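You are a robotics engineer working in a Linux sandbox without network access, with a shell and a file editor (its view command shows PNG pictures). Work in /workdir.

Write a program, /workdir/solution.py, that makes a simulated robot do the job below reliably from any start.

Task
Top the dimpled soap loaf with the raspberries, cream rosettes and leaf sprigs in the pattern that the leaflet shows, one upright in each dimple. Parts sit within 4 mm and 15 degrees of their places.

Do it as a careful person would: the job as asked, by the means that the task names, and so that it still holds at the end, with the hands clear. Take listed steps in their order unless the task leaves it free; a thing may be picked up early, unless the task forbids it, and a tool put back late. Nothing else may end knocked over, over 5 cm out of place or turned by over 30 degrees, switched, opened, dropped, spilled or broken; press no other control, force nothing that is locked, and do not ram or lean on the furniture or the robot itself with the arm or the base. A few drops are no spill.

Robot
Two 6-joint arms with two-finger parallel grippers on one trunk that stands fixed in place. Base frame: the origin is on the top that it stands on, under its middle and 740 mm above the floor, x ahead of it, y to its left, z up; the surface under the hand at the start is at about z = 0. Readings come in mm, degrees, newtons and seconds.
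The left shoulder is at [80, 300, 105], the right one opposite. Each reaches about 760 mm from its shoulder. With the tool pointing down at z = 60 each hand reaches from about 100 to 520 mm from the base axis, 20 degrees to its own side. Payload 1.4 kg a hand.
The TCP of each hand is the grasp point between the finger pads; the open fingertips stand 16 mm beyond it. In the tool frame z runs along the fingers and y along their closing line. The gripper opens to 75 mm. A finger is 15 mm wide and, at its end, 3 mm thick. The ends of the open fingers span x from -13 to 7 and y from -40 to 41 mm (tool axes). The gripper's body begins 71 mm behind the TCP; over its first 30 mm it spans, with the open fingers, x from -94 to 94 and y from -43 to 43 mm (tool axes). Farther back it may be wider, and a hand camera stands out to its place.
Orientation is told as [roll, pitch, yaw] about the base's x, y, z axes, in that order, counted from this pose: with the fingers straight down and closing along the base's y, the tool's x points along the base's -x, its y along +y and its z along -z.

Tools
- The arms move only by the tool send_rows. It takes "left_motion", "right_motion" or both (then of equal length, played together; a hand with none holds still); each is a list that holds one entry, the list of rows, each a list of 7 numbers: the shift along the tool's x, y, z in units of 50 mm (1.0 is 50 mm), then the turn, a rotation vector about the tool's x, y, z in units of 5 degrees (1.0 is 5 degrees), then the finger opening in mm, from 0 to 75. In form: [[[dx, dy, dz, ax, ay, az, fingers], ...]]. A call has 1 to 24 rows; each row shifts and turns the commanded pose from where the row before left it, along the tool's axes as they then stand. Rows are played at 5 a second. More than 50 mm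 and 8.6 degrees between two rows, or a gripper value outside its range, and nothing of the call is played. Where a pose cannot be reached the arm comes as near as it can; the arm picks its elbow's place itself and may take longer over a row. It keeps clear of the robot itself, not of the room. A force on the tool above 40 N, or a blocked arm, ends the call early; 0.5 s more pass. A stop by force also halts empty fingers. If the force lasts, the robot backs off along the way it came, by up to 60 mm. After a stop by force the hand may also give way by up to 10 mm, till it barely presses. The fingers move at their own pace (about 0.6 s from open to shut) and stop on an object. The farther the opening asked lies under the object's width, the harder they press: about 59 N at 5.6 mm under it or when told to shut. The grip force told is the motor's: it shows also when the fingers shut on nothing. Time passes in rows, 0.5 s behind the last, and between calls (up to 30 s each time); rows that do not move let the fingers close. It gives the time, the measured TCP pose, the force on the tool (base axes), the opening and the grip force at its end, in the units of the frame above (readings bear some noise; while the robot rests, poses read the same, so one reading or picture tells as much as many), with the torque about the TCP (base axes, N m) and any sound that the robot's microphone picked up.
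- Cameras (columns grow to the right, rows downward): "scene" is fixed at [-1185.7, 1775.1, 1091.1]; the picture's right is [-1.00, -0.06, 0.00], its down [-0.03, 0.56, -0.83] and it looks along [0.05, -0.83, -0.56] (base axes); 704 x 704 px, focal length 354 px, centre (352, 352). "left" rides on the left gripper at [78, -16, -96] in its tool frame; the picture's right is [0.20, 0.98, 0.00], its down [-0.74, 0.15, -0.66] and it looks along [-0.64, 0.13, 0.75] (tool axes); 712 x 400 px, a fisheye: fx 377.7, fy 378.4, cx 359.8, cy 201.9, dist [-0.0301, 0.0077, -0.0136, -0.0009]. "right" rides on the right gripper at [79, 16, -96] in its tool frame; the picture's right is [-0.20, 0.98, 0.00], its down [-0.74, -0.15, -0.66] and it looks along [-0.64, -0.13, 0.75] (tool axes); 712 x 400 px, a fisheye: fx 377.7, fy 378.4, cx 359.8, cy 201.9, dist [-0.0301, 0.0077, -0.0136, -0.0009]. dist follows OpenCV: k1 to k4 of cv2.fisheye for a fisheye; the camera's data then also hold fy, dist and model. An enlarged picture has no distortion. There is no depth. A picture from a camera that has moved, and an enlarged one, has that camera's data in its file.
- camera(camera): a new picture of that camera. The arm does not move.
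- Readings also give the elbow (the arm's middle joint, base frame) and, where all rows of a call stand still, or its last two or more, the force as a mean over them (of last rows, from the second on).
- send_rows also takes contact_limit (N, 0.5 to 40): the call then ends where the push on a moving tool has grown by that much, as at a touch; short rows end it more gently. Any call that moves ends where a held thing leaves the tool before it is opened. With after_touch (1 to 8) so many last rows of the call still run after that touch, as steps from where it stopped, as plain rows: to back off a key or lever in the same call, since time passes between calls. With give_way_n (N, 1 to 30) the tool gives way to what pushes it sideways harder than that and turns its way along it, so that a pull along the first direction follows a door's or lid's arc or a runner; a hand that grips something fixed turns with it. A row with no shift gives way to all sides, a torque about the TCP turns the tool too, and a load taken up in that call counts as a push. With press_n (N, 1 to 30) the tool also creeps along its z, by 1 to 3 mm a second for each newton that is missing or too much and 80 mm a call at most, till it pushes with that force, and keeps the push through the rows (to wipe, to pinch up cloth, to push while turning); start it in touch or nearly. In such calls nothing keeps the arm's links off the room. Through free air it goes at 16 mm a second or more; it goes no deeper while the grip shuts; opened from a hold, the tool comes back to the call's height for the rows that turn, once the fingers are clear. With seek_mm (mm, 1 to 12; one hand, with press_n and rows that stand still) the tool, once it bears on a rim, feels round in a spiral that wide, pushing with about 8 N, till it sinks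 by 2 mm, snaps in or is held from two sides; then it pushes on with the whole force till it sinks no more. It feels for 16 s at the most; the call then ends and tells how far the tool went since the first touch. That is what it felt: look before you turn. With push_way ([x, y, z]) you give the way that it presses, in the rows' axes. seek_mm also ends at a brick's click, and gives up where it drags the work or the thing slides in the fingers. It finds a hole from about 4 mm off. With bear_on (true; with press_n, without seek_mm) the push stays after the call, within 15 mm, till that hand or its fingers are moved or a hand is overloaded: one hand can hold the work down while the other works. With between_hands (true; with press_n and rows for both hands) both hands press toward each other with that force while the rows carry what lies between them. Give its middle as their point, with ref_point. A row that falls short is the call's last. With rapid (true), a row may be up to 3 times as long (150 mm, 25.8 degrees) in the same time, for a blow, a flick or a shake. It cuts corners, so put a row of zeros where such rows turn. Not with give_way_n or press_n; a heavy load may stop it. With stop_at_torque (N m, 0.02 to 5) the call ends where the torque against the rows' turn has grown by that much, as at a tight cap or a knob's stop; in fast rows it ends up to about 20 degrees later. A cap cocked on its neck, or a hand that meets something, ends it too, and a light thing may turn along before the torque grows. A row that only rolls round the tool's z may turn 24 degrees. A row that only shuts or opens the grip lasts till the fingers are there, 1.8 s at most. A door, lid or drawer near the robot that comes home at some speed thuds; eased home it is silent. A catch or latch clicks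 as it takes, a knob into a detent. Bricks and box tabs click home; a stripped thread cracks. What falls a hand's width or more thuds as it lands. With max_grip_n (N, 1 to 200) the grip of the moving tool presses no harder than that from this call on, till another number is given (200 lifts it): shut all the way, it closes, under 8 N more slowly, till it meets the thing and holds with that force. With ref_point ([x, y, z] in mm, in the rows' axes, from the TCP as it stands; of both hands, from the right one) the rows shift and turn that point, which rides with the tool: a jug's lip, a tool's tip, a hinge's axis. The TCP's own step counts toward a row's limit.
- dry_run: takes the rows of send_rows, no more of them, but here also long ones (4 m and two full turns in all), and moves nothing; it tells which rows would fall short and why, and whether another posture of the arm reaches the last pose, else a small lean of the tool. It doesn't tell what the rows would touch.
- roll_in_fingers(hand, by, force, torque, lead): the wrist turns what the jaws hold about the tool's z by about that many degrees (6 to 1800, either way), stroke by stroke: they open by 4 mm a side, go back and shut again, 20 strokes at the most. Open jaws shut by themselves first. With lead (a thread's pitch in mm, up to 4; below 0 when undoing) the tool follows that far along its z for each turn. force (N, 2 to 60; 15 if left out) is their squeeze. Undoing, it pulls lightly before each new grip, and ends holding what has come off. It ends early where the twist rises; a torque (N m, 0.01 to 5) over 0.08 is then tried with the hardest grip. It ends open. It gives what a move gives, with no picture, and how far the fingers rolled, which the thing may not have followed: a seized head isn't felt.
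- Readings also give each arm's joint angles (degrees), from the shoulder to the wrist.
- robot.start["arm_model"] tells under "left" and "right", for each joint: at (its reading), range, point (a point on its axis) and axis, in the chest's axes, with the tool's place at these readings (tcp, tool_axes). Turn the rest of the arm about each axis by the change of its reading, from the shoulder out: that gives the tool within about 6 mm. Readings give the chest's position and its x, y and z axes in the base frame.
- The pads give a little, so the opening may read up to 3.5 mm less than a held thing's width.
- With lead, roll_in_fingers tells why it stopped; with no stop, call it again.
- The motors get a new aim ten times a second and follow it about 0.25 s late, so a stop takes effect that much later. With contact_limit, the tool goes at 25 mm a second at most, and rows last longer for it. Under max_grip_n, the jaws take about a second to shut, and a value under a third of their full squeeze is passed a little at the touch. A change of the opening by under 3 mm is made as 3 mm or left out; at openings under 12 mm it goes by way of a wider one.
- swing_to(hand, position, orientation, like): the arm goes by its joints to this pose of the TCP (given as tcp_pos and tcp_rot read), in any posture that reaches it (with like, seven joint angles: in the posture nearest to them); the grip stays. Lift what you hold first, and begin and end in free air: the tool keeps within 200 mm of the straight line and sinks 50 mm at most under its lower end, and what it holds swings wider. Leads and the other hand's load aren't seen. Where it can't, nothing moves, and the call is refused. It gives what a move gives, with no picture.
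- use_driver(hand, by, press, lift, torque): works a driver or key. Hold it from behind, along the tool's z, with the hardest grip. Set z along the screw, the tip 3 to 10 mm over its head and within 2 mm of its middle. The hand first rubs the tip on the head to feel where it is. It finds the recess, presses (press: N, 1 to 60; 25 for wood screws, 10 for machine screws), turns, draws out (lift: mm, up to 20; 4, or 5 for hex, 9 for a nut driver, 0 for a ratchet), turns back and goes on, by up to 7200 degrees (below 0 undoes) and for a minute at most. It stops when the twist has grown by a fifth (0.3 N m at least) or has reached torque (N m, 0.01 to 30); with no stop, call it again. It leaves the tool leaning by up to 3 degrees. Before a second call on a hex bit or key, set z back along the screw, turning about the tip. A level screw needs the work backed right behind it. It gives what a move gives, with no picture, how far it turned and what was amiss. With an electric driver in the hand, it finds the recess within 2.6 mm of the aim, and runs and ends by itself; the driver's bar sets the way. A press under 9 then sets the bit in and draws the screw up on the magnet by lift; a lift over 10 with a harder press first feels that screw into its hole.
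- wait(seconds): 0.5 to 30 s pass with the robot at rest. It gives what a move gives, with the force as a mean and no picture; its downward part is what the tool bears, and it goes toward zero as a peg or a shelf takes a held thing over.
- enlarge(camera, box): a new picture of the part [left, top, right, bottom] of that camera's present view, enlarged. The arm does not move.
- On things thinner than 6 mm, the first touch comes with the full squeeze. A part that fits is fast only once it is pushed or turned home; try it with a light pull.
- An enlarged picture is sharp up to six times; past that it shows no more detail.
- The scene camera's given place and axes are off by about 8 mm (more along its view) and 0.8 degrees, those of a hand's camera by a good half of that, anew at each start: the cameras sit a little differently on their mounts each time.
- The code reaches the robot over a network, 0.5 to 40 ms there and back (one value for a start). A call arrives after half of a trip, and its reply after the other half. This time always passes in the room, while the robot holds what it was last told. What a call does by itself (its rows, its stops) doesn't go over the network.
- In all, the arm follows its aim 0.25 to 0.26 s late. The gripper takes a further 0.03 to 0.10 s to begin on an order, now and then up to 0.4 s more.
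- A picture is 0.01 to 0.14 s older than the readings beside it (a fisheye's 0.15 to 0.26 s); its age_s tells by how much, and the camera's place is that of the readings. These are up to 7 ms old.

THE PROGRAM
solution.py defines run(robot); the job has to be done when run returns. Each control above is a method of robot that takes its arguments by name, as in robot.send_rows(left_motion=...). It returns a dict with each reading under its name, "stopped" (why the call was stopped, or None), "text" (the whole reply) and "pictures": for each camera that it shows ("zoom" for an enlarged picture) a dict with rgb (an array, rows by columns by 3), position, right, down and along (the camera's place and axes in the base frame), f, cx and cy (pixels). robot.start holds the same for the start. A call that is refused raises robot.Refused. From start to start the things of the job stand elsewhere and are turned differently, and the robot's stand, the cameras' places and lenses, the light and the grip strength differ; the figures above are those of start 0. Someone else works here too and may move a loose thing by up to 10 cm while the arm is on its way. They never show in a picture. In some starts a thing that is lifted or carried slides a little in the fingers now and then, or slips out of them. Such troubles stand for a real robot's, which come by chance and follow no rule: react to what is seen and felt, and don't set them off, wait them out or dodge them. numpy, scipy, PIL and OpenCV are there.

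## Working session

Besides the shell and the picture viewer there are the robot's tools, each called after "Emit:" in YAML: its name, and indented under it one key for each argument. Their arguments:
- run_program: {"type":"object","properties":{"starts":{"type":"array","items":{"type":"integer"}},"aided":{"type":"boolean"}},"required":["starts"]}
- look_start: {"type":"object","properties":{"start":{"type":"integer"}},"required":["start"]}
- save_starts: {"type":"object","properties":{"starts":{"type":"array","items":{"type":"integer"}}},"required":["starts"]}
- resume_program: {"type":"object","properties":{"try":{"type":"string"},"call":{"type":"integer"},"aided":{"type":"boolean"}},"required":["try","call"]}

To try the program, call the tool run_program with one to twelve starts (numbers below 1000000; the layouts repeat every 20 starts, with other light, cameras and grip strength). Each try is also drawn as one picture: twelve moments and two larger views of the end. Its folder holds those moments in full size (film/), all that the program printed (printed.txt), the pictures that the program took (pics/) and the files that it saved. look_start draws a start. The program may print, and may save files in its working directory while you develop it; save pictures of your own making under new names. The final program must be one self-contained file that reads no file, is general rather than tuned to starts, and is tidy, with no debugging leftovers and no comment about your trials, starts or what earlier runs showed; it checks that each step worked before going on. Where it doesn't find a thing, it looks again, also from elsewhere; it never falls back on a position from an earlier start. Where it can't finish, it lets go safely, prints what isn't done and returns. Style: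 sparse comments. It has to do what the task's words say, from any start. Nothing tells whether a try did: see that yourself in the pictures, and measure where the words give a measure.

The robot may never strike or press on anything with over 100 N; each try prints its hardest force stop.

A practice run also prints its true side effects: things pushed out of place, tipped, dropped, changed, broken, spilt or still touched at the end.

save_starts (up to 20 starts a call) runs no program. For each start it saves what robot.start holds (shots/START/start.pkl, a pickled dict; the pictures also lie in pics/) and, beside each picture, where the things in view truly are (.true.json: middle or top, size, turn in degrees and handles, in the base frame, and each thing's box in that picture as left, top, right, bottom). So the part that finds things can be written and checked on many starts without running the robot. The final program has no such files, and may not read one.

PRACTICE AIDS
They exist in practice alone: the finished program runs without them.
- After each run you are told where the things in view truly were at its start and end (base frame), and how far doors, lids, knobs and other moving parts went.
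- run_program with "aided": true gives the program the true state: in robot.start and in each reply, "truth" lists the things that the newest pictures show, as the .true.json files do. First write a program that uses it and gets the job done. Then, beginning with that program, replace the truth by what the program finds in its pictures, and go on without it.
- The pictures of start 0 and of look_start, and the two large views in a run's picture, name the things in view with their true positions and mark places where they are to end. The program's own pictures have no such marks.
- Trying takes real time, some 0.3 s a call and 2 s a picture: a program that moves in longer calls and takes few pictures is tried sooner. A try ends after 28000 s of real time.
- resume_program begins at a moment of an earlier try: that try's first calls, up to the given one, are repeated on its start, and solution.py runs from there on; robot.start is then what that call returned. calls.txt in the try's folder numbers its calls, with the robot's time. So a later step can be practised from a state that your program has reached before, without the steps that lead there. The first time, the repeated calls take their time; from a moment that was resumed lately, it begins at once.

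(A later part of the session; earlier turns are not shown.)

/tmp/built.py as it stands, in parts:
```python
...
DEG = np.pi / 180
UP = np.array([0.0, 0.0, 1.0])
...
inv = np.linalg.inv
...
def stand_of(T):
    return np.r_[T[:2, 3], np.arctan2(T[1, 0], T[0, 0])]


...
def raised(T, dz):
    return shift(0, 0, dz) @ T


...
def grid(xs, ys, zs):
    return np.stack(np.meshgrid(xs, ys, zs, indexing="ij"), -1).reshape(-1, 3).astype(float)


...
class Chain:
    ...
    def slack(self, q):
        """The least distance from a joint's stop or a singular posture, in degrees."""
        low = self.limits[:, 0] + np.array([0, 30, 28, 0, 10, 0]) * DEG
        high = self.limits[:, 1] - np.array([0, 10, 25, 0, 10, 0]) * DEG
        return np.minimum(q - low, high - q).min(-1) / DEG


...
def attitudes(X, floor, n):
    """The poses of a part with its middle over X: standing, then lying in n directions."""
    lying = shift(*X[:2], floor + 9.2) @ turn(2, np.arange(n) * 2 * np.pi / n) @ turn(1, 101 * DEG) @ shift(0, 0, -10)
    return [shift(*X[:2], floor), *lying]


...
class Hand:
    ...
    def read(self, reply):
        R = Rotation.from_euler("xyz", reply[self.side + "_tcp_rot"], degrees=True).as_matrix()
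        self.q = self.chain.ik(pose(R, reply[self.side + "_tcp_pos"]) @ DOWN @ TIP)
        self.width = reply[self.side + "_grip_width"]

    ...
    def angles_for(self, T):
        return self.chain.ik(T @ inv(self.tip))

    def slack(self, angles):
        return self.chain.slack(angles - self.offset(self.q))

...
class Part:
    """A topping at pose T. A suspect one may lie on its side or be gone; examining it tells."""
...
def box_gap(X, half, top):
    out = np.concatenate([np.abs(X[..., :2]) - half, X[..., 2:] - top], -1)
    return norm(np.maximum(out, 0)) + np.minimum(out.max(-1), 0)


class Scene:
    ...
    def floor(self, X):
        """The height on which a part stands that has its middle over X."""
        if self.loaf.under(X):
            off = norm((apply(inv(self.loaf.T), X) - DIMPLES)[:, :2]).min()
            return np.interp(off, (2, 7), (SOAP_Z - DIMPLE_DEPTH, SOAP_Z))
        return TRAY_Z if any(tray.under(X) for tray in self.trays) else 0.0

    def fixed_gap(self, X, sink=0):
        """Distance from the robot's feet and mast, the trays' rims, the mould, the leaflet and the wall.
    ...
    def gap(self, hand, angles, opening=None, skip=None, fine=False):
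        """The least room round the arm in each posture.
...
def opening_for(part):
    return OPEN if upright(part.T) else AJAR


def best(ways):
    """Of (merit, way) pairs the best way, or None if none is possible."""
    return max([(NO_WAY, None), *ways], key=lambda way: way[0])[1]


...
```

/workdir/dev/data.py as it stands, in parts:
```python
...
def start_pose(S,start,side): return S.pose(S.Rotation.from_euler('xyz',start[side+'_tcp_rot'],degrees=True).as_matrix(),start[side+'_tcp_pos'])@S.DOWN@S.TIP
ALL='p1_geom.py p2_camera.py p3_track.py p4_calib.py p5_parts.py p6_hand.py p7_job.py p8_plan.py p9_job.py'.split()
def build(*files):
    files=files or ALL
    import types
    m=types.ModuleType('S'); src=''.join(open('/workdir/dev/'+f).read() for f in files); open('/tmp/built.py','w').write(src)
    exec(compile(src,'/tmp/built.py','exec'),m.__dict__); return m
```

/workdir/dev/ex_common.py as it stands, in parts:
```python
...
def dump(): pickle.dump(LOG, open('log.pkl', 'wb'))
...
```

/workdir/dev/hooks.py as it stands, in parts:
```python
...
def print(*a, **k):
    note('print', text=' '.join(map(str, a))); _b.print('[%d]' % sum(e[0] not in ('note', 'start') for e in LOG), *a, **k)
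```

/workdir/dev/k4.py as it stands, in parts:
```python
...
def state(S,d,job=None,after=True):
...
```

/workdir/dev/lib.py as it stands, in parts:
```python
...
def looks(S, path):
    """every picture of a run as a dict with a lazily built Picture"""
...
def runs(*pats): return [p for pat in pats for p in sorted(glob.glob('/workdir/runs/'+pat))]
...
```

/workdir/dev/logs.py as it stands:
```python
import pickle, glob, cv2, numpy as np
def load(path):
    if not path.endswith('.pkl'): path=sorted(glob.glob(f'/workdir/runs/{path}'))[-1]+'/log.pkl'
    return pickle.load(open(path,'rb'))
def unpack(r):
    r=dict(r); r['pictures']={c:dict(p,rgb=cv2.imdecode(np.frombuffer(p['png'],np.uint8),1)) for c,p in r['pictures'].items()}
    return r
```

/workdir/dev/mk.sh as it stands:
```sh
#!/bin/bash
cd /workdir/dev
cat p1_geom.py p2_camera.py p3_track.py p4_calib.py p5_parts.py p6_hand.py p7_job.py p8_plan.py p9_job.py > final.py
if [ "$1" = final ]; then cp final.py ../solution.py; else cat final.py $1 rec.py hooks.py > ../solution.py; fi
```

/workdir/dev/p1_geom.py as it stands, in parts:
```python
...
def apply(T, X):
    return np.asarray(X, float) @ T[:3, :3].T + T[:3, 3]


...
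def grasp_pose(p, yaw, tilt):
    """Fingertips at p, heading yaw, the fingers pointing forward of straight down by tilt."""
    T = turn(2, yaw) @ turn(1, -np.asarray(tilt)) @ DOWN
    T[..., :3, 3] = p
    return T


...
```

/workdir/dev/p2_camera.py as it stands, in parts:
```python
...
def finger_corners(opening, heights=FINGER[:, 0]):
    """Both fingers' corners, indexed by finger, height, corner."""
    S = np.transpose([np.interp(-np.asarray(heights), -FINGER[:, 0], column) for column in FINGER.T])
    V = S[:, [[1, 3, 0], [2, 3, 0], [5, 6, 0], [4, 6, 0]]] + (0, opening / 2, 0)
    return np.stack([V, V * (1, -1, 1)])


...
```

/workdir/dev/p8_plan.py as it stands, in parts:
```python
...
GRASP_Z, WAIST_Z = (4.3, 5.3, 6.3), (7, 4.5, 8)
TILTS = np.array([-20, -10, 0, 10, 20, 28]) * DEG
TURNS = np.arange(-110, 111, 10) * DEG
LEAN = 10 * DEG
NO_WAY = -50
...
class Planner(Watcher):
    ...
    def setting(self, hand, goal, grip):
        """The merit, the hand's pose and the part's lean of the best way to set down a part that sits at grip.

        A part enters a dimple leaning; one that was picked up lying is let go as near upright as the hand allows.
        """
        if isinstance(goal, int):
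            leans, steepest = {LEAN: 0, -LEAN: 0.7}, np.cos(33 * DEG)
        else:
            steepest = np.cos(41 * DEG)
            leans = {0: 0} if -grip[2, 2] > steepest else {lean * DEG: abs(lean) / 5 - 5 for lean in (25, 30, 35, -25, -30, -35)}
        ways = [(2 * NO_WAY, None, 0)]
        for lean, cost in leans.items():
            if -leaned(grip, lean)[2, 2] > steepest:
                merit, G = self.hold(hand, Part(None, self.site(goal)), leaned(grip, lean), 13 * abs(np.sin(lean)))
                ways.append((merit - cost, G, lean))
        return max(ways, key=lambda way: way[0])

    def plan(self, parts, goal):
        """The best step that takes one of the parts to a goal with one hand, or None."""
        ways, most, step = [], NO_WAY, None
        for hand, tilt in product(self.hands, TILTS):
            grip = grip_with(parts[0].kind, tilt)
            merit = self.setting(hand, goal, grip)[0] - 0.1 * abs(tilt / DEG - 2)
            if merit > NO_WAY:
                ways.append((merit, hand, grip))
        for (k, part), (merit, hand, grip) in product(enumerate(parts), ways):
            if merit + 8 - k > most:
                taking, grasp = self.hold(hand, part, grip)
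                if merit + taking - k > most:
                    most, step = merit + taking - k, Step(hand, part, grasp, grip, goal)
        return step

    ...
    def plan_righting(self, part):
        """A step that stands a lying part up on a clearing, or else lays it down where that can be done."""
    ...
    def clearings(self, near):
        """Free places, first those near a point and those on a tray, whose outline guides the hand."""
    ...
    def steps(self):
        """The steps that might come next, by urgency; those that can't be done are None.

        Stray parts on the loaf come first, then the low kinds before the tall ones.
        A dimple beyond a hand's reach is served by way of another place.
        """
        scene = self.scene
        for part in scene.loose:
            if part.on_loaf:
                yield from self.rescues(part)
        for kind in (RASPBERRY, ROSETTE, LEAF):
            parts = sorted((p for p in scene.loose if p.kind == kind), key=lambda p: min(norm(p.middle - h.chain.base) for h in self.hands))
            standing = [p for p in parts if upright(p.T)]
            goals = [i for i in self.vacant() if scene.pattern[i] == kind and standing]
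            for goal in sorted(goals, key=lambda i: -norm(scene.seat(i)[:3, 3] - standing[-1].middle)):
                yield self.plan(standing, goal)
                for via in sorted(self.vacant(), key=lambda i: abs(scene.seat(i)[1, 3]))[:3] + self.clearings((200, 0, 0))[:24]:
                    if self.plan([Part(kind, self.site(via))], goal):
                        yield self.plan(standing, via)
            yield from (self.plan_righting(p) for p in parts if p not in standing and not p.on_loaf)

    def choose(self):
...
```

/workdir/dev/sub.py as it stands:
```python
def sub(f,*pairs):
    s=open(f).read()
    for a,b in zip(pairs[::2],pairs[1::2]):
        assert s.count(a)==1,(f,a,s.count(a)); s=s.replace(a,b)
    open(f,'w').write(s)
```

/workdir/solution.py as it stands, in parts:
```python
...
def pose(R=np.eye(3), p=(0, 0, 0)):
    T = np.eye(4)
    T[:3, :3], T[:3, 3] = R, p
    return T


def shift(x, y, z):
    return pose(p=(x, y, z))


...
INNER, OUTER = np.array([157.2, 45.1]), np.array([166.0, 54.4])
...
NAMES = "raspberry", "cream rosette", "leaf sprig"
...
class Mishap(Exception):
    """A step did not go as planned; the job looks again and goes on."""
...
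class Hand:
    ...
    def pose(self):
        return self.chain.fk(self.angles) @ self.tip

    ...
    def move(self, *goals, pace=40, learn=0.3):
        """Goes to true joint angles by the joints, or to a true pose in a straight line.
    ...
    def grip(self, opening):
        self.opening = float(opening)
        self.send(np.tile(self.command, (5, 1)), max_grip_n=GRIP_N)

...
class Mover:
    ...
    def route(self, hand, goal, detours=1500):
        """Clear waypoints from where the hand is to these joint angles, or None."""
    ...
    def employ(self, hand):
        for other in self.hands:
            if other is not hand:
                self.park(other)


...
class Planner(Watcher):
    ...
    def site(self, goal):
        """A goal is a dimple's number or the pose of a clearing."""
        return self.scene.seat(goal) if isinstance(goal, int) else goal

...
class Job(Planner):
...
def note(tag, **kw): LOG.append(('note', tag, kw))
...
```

View /workdir/pics/v.png

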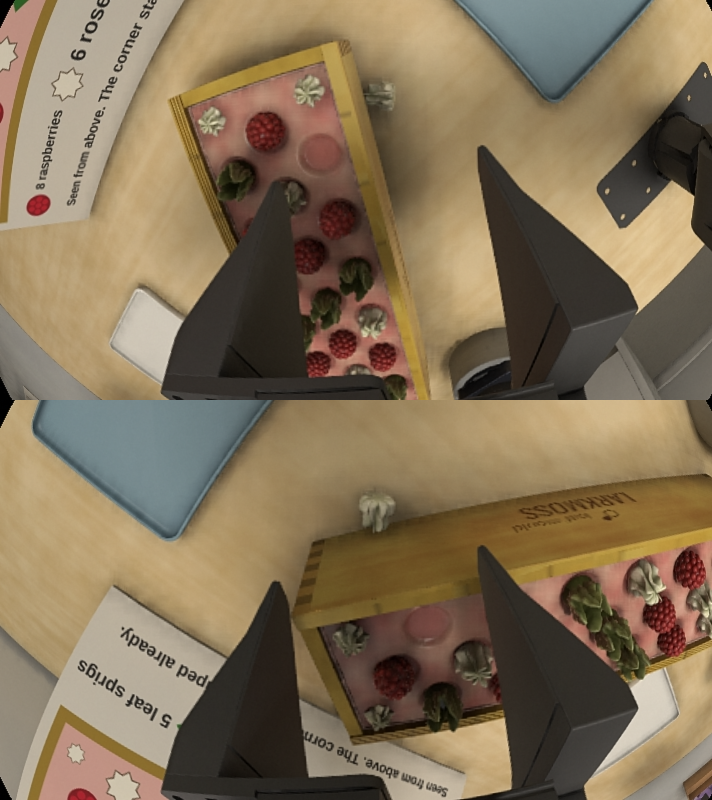

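```bash
cd /workdir/dev; sed -n 1,24p p2_camera.py; grep -n "def grasp_pose" -A8 p1_geom.py; python - <<'E'
from lib import *
S=build()
h=-np.r_[0:33:4,38:93:6]; C=S.finger_corners(36,h).reshape(-1,3)
balls=np.array([(x,y,-99,r) for x,r in((-74,33),(-42,28),(-10,28)) for y in(-24,24)]+[(86,-16,-119,26),(40,-8,-130,16),(-44,0,-135,42)])
for tilt in (-50,-45,-40,-34,-28,-20,0,20,28,34,40,45,50):
    G=S.grasp_pose(np.array([0,0,5.]),0.,tilt*S.DEG); X=S.apply(G,C); B=S.apply(G,balls[:,:3]); s=1 if tilt>=0 else -1
    low=X[:,2]<86
    print(tilt,'finger overhang %.1f'%(s*X[low,0]).max(),'finger low %.1f'%X[:,2].min(),'ball low %.1f'%(B[:,2]-balls[:,3]).min(),'ball overhang at z<82/103: ',[round(float(np.max(s*B[:,0]+np.sqrt(np.where(B[:,2]-balls[:,3]<z,balls[:,3]**2-np.maximum(B[:,2]-z,0)**2,0))-999*(B[:,2]-balls[:,3]>=z))),1) for z in(82,103)])
E
```

```text
# ---------------------------------------------------------------- cameras

# Cross sections of a finger: z, then x from, x to and y of its inner face and of its outer face.
FINGER = np.array([[0, -5.7, 5.9, 0, -3, 6.35, 2.76],
                   [-26.7, -28, 6.6, 0.5, -7, 6.2, 7.55],
                   [-68, -66.3, 7.8, 3.6, -14, 6.7, 24.4],
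                   [-91, -84, 8, 0, -40, 8, 30]])


def finger_corners(opening, heights=FINGER[:, 0]):
    """Both fingers' corners, indexed by finger, height, corner."""
    S = np.transpose([np.interp(-np.asarray(heights), -FINGER[:, 0], column) for column in FINGER.T])
    V = S[:, [[1, 3, 0], [2, 3, 0], [5, 6, 0], [4, 6, 0]]] + (0, opening / 2, 0)
    return np.stack([V, V * (1, -1, 1)])


class Camera:
    """A hand's fisheye: its lens, its place on the hand and its colour cast."""

    def __init__(self, data, hand_pose):
        self.focal = np.array([data["f"], data["fy"]])
        self.centre = np.array([data["cx"], data["cy"]]) - 0.5
76:def grasp_pose(p, yaw, tilt):
77-    """Fingertips at p, heading yaw, the fingers pointing forward of straight down by tilt."""
78-    T = turn(2, yaw) @ turn(1, -np.asarray(tilt)) @ DOWN
79-    T[..., :3, 3] = p
80-    return T
81-
82-
83-def raised(T, dz):
84-    return shift(0, 0, dz) @ T
-50 finger overhang 4.1 finger low -2.1 ball low -21.1 ball overhang at z<82/103:  [-54.3, -54.3]
-45 finger overhang 4.5 finger low 1.0 ball low -10.3 ball overhang at z<82/103:  [-49.1, -49.1]
-40 finger overhang 4.9 finger low 1.3 ball low 0.3 ball overhang at z<82/103:  [-43.3, -43.3]
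-34 finger overhang 5.3 finger low 1.8 ball low 12.7 ball overhang at z<82/103:  [-35.7, -35.7]
-28 finger overhang 5.6 finger low 2.3 ball low 24.7 ball overhang at z<82/103:  [-27.9, -27.3]
-20 finger overhang 6.0 finger low 3.1 ball low 39.7 ball overhang at z<82/103:  [-18.3, -15.3]
0 finger overhang 75.5 finger low 5.0 ball low 71.0 ball overhang at z<82/103:  [98.6, 107.0]
20 finger overhang 35.9 finger low 2.8 ball low 61.4 ball overhang at z<82/103:  [-4.3, 61.7]
28 finger overhang 22.4 finger low 2.0 ball low 43.7 ball overhang at z<82/103:  [-14.1, 41.3]
34 finger overhang 14.4 finger low 1.4 ball low 29.6 ball overhang at z<82/103:  [-21.2, 27.0]
40 finger overhang 6.3 finger low 0.9 ball low 14.9 ball overhang at z<82/103:  [-20.7, 14.1]
45 finger overhang 4.0 finger low 0.5 ball low 2.3 ball overhang at z<82/103:  [-23.9, 4.6]
50 finger overhang 3.7 finger low 0.1 ball low -10.4 ball overhang at z<82/103:  [-28.1, -4.0]
```

```bash
cd /workdir/dev; cat > z2.py <<'E'
"""where naturally slipped parts came to rest"""
from lib import *
import sys
S=build()
for path in runs(*sys.argv[1:]):
    if not os.path.exists(path+'/printed.txt') or 'left the tool' not in open(path+'/printed.txt').read(): continue
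    L=load(path+'/log.pkl'); n=0; want=None; sc=None; last=None
    for t,kw,r in L:
        if t not in('note','start'): n+=1
        if t=='send_rows': last=r
        if t=='note' and kw=='looked': sc=r['scene']
        if t=='note' and kw=='print' and ('left the tool' in r['text'] or 'slipped' in r['text']):
            side='left' if 'the left' in r['text'] else 'right'; X=np.array(last[side+'_tcp_pos'])
            print('\n'+path[-11:],n,'hand z %.0f wall %.0f'%(X[2],S.box_gap(S.apply(S.inv(sc['loaf']),X),S.OUTER,300)),end=' '); want=n
        if t=='note' and kw=='examined' and want and n<want+60 and r['kept']:
            X=S.apply(r['T'],10*S.UP); print('-> %s z %.0f wall %.0f %s'%('RWL'[r['kind']],X[2],S.box_gap(S.apply(S.inv(sc['loaf']),X),S.OUTER,300),'up' if r['T'][2,2]>.9 else 'lying'),end=''); want=None
E
python z2.py '015*' '016*' '017*' '018*' '019*' '020*'
```

```text
/015_start3 363 hand z 31 wall 107 
/015_start7 356 hand z 138 wall 116 
/016_start0 599 hand z 98 wall -32 -> L z 14 wall 93 up
017_start24 275 hand z 25 wall 45 -> W z 14 wall 84 up
017_start24 432 hand z 135 wall 109 
017_start24 433 hand z 135 wall 110 -> W z 14 wall 137 up
017_start26 472 hand z 167 wall 83 -> W z 9 wall 74 lying
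017_start26 535 hand z 114 wall -18 -> W z 83 wall -28 lying
017_start26 805 hand z 132 wall 119 -> W z 9 wall 121 lying
018_start43 652 hand z 136 wall -6 -> W z 9 wall 21 lying
018_start45 455 hand z 109 wall 60 -> W z 14 wall 73 up
018_start50 746 hand z 130 wall -33 -> R z 83 wall -29 up
019_start63 269 hand z 53 wall 59 -> W z 14 wall 69 up
019_start65 154 hand z 96 wall -37 
019_start66 318 hand z 138 wall 153 -> W z 14 wall 150 up
019_start70 479 hand z 99 wall -32 
020_start73 313 hand z 131 wall 230 -> W z 14 wall 238 up
020_start73 450 hand z 138 wall -10 -> W z 9 wall 12 lying
020_start76 657 hand z 137 wall 8 -> W z 10 wall 34 up
020_start82 302 hand z 120 wall -46 -> W z 85 wall -47 lying
```

```bash
cd /workdir/dev; python - <<'E'
from sub import sub
sub('p8_plan.py',
'''TILTS = np.array([-20, -10, 0, 10, 20, 28]) * DEG
TURNS = np.arange(-110, 111, 10) * DEG
''','''TILTS, STEEP_TILTS = np.array([-20, -10, 0, 10, 20, 28]) * DEG, np.array([-36, -31, -26, 34, 38, 42]) * DEG
TURNS = np.arange(-110, 111, 5) * DEG
''',
'steepest = np.cos(41 * DEG)','steepest = np.cos(43 * DEG)',
'def plan(self, parts, goal):','def plan(self, parts, goal, tilts=TILTS):',
'product(self.hands, TILTS)','product(self.hands, tilts)',
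'''            yield from (self.plan_righting(p) for p in parts if p not in standing and not p.on_loaf)
''','''            for part in (p for p in parts if not p.on_loaf):
                if part not in standing:
                    yield self.plan_righting(part)
                if scene.fixed_gap(part.middle + 60 * UP) < 55:
                    yield from (self.plan([part], goal, STEEP_TILTS) for goal in self.clearings(part.middle)[:24:2])
''')
E
cat > w1.py <<'E'
"""which parts beside the mould can be taken"""
from k4 import *
import sys,time,pickle
S=build(); rng=np.random.default_rng(0); out=[]
for path in (runs('019*')+runs('020*')[:8])[int(sys.argv[1])::2]:
    D=looks(S,path); job,hand,p=state(S,D[-1]); sc=job.scene
    for h in job.hands: h.q=h.home
    sc.topped=set(range(19)); row=''
    for k in range(12):
        kind=k%3; dist=rng.choice([11,14,18,24,32,42]); s=rng.choice([-1,1])
        X=(rng.uniform(-166,166),s*(54.4+dist),0) if rng.random()<0.8 else (s*(166+dist),rng.uniform(-54,54),0)
        X=S.apply(sc.loaf.T,np.array(X)); lying=rng.random()<0.6
        T=S.attitudes(X,sc.floor(X),12)[rng.integers(1,13) if lying else 0]
        part=S.Part(kind,T); sc.loose=[part]; cl=job.clearings(part.middle)[:24:4]; t0=time.time()
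        a=any(job.plan([part],g) for g in cl); b=a or any(job.plan([part],g,S.STEEP_TILTS) for g in cl)
        out.append(dict(run=path[-11:],kind=kind,dist=dist,T=T,lying=lying,a=a,b=b,dt=time.time()-t0,behind=bool(X[0]>sc.loaf.T[0,3]+25)))
pickle.dump(out,open('/tmp/w1_%s.pkl'%sys.argv[1],'wb'))
E
(timeout 570 python w1.py 0 & timeout 570 python w1.py 1; wait); cat > w2.py <<'E'
import pickle,numpy as np
R=[c for k in (0,1) for c in pickle.load(open('/tmp/w1_%d.pkl'%k,'rb'))]
for behind in (0,1):
  for d in sorted({c['dist'] for c in R}):
    B=[c for c in R if c['dist']==d and c['behind']==behind]; print(behind,d,len(B),sum(c['a'] for c in B),sum(c['b'] for c in B),'%.1f s'%np.mean([c['dt'] for c in B]))
E
python w2.py
```

```text
0 11 35 23 25 4.5 s
0 14 26 20 22 3.0 s
0 18 20 15 19 2.4 s
0 24 30 22 28 2.4 s
0 32 19 18 19 1.1 s
0 42 24 21 22 1.6 s
1 11 13 10 11 2.7 s
1 14 14 13 13 1.2 s
1 18 6 5 5 1.7 s
1 24 20 18 19 1.8 s
1 32 17 17 17 0.8 s
1 42 16 15 15 1.1 s
```

```bash
cd /workdir/dev; cat > w3.py <<'E'
from k4 import *
import pickle
S=build(); R=[c for k in (0,1) for c in pickle.load(open('/tmp/w1_%d.pkl'%k,'rb')) if not c['b']]
last=None
for c in R:
    if c['run']!=last:
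        D=looks(S,'/workdir/runs/'+c['run']); job,hand,p=state(S,D[-1]); sc=job.scene; last=c['run']
        for h in job.hands: h.q=h.home
        sc.topped=set(range(19))
    part=S.Part(c['kind'],c['T']); sc.loose=[part]; best=[]
    yaw,tilt=S.grid(np.arange(0,360,5),np.array([-36,-31,-26,-20,-10,0,10,20,28,34,38,42]),[0]).T[:2]
    for hand in job.hands:
        G=S.grasp_pose(part.middle-4*S.UP,yaw*S.DEG,tilt*S.DEG)
        A=hand.angles_for(np.array([S.raised(G,dz) for dz in (0,12,40)])); sl=hand.slack(A).min(0); ok=sl>2
        if not ok.any(): continue
        room=sc.gap(hand,A[:,ok],S.opening_for(part),part.middle,fine=True).min(0); i=room.argmax()
        best.append('%s room %.0f yaw %d tilt %d'%(hand.side[0],room[i],yaw[ok][i],tilt[ok][i]))
    print(c['run'][-2:],'RWL'[c['kind']],c['dist'],'lying'*c['lying'],part.middle,S.apply(S.inv(sc.loaf.T),part.middle)[:2],'loaf yaw %.0f'%np.degrees(S.stand_of(sc.loaf.T)[2]),best)
E
python w3.py
```

```text
62 W 11 lying [ 113.9    9.4    9.2] [-89.4  65.4] loaf yaw 83 ['l room -9 yaw 310 tilt 42', 'r room -14 yaw 55 tilt 42']
62 R 14 lying [ 138.3  244.4    9.2] [ 146.8   68.4] loaf yaw 83 ['l room -12 yaw 235 tilt -31', 'r room -22 yaw 70 tilt 42']
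66 R 11 lying [ 151.7  145.0    9.2] [ 147.3   65.4] loaf yaw 79 ['l room 1 yaw 180 tilt -10', 'r room -2 yaw 170 tilt 0']
66 W 11 lying [115.1 -38.3   9.2] [-39.6  65.4] loaf yaw 79 ['l room -10 yaw 295 tilt 38', 'r room -7 yaw 35 tilt 42']
66 L 14  [ 106.7 -179.8   10.0] [-180.0   46.0] loaf yaw 79 ['l room -13 yaw 350 tilt 10', 'r room -5 yaw 170 tilt -36']
68 W 11 lying [ 156.9 -272.8    9.2] [-177.0   14.5] loaf yaw 76 ['l room -32 yaw 265 tilt 38', 'r room -3 yaw 280 tilt -36']
74 L 11 lying [ 158.7   19.2    9.2] [-35.0  65.4] loaf yaw 97 ['l room -1 yaw 185 tilt 0', 'r room -1 yaw 185 tilt 0']
74 R 18 lying [ 130.9  197.5    9.2] [ 145.4   72.4] loaf yaw 97 ['l room -1 yaw 230 tilt -26', 'r room -8 yaw 65 tilt 38']
76 L 42 lying [375.5 -45.5   9.2] [-80.3 -96.4] loaf yaw 110 ['l room -2 yaw 280 tilt 28', 'r room -3 yaw 90 tilt -10']
78 R 18 lying [326.3 -79.3   9.2] [-162.0  -72.4] loaf yaw 112 ['l room -2 yaw 245 tilt 42', 'r room -4 yaw 100 tilt 42']
61 R 42 lying [ 48.2 -43.8   9.2] [-152.4   96.4] loaf yaw 41 ['l room -16 yaw 40 tilt -26', 'r room -20 yaw 40 tilt -20']
61 W 42  [ 71.9 -23.4  10.0] [-121.1   96.4] loaf yaw 41 ['l room -6 yaw 45 tilt -36', 'r room -10 yaw 65 tilt -20']
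63 L 24 lying [412.9 -33.8   9.2] [-135.9  -78.4] loaf yaw 100 ['l room -3 yaw 250 tilt 38', 'r room -4 yaw 130 tilt 34']
65 W 11  [ 226.5 -143.1   10.0] [ 77.0  65.4] loaf yaw 153 ['l room -6 yaw 195 tilt -26', 'r room -3 yaw 275 tilt -20']
65 W 11 lying [ 199.6 -129.5    9.2] [ 107.1   65.4] loaf yaw 153 ['l room -3 yaw 240 tilt 0', 'r room -7 yaw 110 tilt 42']
67 W 11 lying [131.3 -17.6   9.2] [-39.6  65.4] loaf yaw 109 ['l room -11 yaw 25 tilt 28', 'r room -2 yaw 35 tilt 42']
67 R 24 lying [ 117.7  220.4    9.2] [ 190.0    1.2] loaf yaw 109 ['l room -7 yaw 40 tilt -36', 'r room -24 yaw 25 tilt 28']
67 W 11 lying [ 113.8  205.3    9.2] [ 177.0    9.7] loaf yaw 109 ['l room -18 yaw 40 tilt -36', 'r room -24 yaw 115 tilt 20']
69 L 11  [407.4  -8.0  10.0] [-60.4 -65.4] loaf yaw 92 ['l room -6 yaw 50 tilt -26', 'r room -7 yaw 310 tilt -31']
71 R 11  [ 376.8 -129.7   10.0] [-177.0  -39.0] loaf yaw 130 ['l room -14 yaw 240 tilt 38', 'r room -3 yaw 280 tilt -20']
71 L 14  [ 115.4  116.7   10.0] [ 180.0    0.4] loaf yaw 130 ['l room -1 yaw 170 tilt -36', 'r room -8 yaw 110 tilt 0']
71 R 24  [ 94.4  21.0  10.0] [ 120.8   78.4] loaf yaw 130 ['l room -2 yaw 275 tilt -20', 'r room -6 yaw 95 tilt 28']
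71 R 14  [ 86.9  45.2  10.0] [ 144.0   68.4] loaf yaw 130 ['l room -11 yaw 315 tilt 38', 'r room -9 yaw 100 tilt 34']
73 R 14  [404.3 -71.2  10.0] [-180.0  -44.7] loaf yaw 145 ['l room -9 yaw 245 tilt 42', 'r room -1 yaw 115 tilt 42']
73 R 11  [ 59.8  35.2  10.0] [ 163.4   65.4] loaf yaw 145 ['l room -17 yaw 300 tilt -26', 'r room -24 yaw 355 tilt 0']
```

```bash
cd /workdir/dev; for s in 72 75 81 82; do echo == $s; python k1.py ../runs/020_start$s | cut -c1-120; done; python i1.py '020*' | grep -v '^0' | grep '\[' | cut -c1-150
```

```text
== 72
217 >> forced tip R 38
235  forgot R (378 174 14) t0 y-110 true (368 185 14) t0
235 >> a raspberry doesn't look as expected share 0.00 true (368 185 14) t0
245  examined R (292 214 14) -> (292 215 14) t0 y-14 kept 3 true (281 222 14) t0
353  examined L (356 -360 14) -> (357 -360 14) t0 y94 kept 3 true (365 -349 17) t0
393 >> forced tip W 39
545 >> forced tip L 10
581 >> unseat 15 W suspect
588  examined W (300 -129 83) -> (298 -128 83) t101 y69 kept 3 true (292 -124 85) t75
588 pick r W (298 -128 83) t101 y69 tilt -0
599   to (370 -380 4)
623  examined W (370 -380 14) -> (363 -382 13) t101 y30 kept 7 true (367 -372 13) t100
623 pick r W (363 -382 13) t101 y30 tilt -10
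636   to (170 -340 0)
650  examined W (170 -340 10) -> (168 -336 9) t101 y99 kept 3 true (175 -331 9) t100
650 pick r W (168 -336 9) t101 y99 tilt -10
663   to (410 -220 0)
682  examined W (410 -220 10) -> (410 -219 10) t0 y-144 kept 4 true (412 -209 9) t100
682 pick r W (410 -219 10) t0 y-144 tilt 10
724 >> unseat 15 W suspect
731  examined W (300 -129 83) -> (301 -129 83) t101 y-172 kept 3 true (298 -122 82) t97
731 pick r W (301 -129 83) t101 y-172 tilt 34
744   to (290 -380 4)
760  examined W (290 -380 14) -> (292 -381 14) t0 y-82 kept 3 true (306 -373 15) t0
== 75
98 >> a raspberry doesn't look as expected share 0.00 true (276 189 14) t0
105  examined R (275 188 14) -> (276 189 14) t0 y11 GONE 3 true -
286 >> forced tip R 39
386 >> forced tip W 35
425 >> forced tip W 41
585 >> unseat 0 W suspect
594 >> unseat 11 W suspect
604 >> unseat 12 R suspect
614 >> unseat 15 W suspect
622  examined W (311 -168 83) -> (310 -173 84) t101 y2 kept 3 true (308 -174 87) t52
631  examined W (289 22 83) -> (289 23 83) t0 y-147 kept 3 true (292 22 85) t12
638  examined R (278 62 83) -> (277 68 83) t101 y3 kept 3 true (278 69 84) t77
647  examined W (341 -73 83) -> (343 -71 84) t0 y-168 kept 4 true (345 -72 86) t14
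647 pick r W (310 -173 84) t101 y2 tilt 10
657   to (290 -300 4)
670  examined W (290 -300 14) -> (290 -300 14) t0 y0 GONE 3 true (277 -296 13) t100
678  examined W (278 -296 14) -> (275 -295 13) t101 y170 kept 3 true (277 -296 13) t100
678 pick l W (289 23 83) t0 y-147 tilt 10
690   to (290 220 4)
696 pick l R (277 68 83) t101 y3 tilt 10
707   to (410 20 0)
722  examined R (410 20 10) -> (418 25 9) t101 y37 kept 3 true (420 23 9) t104
722 pick r W (343 -71 84) t0 y-168 tilt 10
735   to (330 -300 4)
743 pick l R (418 25 9) t101 y37 tilt 10
754   to (370 220 4)
775  examined R (370 220 14) -> (374 217 13) t101 y174 kept 6 true (381 217 13) t104
775 pick l R (374 217 13) t101 y174 tilt 40
789   to (330 260 4)
804  examined R (330 260 14) -> (329 257 14) t0 y-73 kept 3 true (335 257 14) t0
882 pick r W (275 -295 13) t101 y170 tilt -0
893   to (330 -300 4)
907  examined W (330 -300 14) -> (331 -300 13) t101 y177 kept 3 true (332 -300 13) t100
907 pick r W (331 -300 13) t101 y177 tilt 34
920   to (370 -340 4)
935  examined W (370 -340 14) -> (370 -343 14) t0 y124 kept 3 true (372 -344 15) t0
== 81
90 >> forced tip R 39
338 >> forced tip W 37
349 >> unseat 0 W suspect
358  examined W (129 -66 83) -> (129 -65 83) t0 y-157 kept 4 true (128 -66 86) t14
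358 pick r W (129 -65 83) t0 y-157 tilt 10
369   to (250 -300 4)
481 >> forced tip L 22
591 >> unseat 6 R suspect
598  examined R (131 -100 83) -> (127 -97 84) t101 y-92 kept 3 true (126 -94 84) t72
598 pick r R (127 -97 84) t101 y-92 tilt -0
608   to (330 -300 4)
621  examined R (330 -300 14) -> (335 -294 13) t101 y31 kept 3 true (337 -299 13) t104
621 pick r R (335 -294 13) t101 y31 tilt -0
632   to (250 -300 4)
645  examined R (250 -300 14) -> (250 -300 13) t101 y1 kept 3 true (251 -305 13) t104
645 pick r R (250 -300 13) t101 y1 tilt -28
658   to (290 -340 4)
672  examined R (290 -340 14) -> (289 -337 14) t0 y65 kept 3 true (291 -341 14) t0
== 82
213 >> forced tip R 15
302 >> the left hand was stopped: stopped in row 9 (left hand): the held thin
321  examined W (194 172 87) -> (191 171 85) t101 y-141 kept 7 true (200 171 85) t73
321 pick l W (191 171 85) t101 y-141 tilt 34
331   to (210 340 4)
345  examined W (210 340 14) -> (208 336 14) t0 y46 kept 3 true (217 335 15) t0
502 >> forced tip L 29
607 >> unseat 16 L suspect
623  examined L (219 108 83) -> (217 104 84) t101 y-128 kept 7 true (199 93 86) t0
623 pick r L (217 104 84) t101 y-128 tilt 34
636   to (210 -180 4)
652  examined L (210 -180 14) -> (207 -177 14) t0 y-30 kept 3 true -
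   571 9 W15:3.2[75]
   581 4 W15:inf[75]
   716 5 W15:inf[97]
   724 4 W15:inf[97]
   367 4 W11:1.8[12]
   637 12 W7:2.1[14]
   646 4 W7:2.1[14]
   217 4 R4:1.4[12]
   590 11 R1:1.1 L16:1.4[13] W18:3.6[16]
   609 4 L16:0.3[13]
   622 5 W18:4.0[16]
   573 12 W0:inf[52] W11:1.6[12] R12:inf[77] W15:2.4[14]
   585 4 W0:inf[52]
   594 4 W11:1.5[12]
   604 4 R12:inf[77]
   614 4 W15:2.3[14]
   558 12 W0:4.3[15] L9:2.0[13]
   566 4 W0:3.5[15]
   575 4 L9:4.1[13]
   558 11 W15:1.1[12]
   567 4 W15:1.4[12]
   543 11 W15:1.7[11] L16:1.0
   552 4 W15:1.8[11]
   549 10 W0:2.7[14] R1:2.0[12] W18:4.5[20]
   562 6 W0:3.1[14]
   572 4 R1:1.7[12]
   581 4 W18:3.7[20]
   569 11 W15:1.8[11] W18:1.1
   578 4 W15:1.4[11]
   349 4 W0:1.4[14]
   580 12 R6:inf[72]
   591 5 R6:inf[72]
   597 11 L16:inf[-1]
   607 4 L16:inf[-1]
   547 10 W15:1.9[11] W18:1.6[11]
   555 4 W15:1.1[11]
   567 5 W18:1.8[11]
```

```bash
cd /workdir/dev; cat > ex14.py <<'E'

# ---- experiment: parts dropped beside the mould
_rng = [None]; _n = [0]; _when = []
_carry = Job.carry
def _dropping(self, hand, goal):
    if _rng[0] is None:
        _rng[0] = np.random.default_rng(int(abs(hand.pose[0, 3]) * 1000))
        _when.extend([_rng[0].integers(5, 9), _rng[0].integers(12, 16), _rng[0].integers(19, 22)])
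    _n[0] += isinstance(goal, int)
    if _n[0] in _when and isinstance(goal, int):
        self.employ(hand); loaf = self.scene.loaf
        for _ in range(30):
            a, b = hand.pose[:3, 3], self.site(goal)[:3, 3] + np.r_[_rng[0].uniform(-60, 60, 2), 0]
            line = np.linspace(a, b, 200); line[:, 2] = 30
            out = box_gap(apply(inv(loaf.T), line), OUTER, 200)
            if out.min() > 12: continue
            X = line[np.argmax(out < _rng[0].uniform(12, 17))]; X[2] = 100
            o = X - hand.chain.base
            T = grasp_pose(X, np.arctan2(o[1], o[0]), _rng[0].uniform(-0.1, 0.4))
            T = shift(*(X - apply(T @ hand.held.T, 10 * UP))[:2], 8) @ T
            A = hand.angles_for(T)
            way = hand.slack(A) > 2 and self.scene.gap(hand, A, 45) > 6 and self.route(hand, A)
            if way:
                hand.move(*way); hand.grip(45); note('dropped', kind=hand.held.kind, at=hand.pose[:3, 3])
                raise Mishap('forced drop of %s at %s' % (NAMES[hand.held.kind], hand.pose[:3, 3].round()))
    return _carry(self, hand, goal)
Job.carry = _dropping
E
./mk.sh ex14.py; python -c "
import ast;ast.parse(open('../solution.py').read())"
```

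```text
(no output)
```

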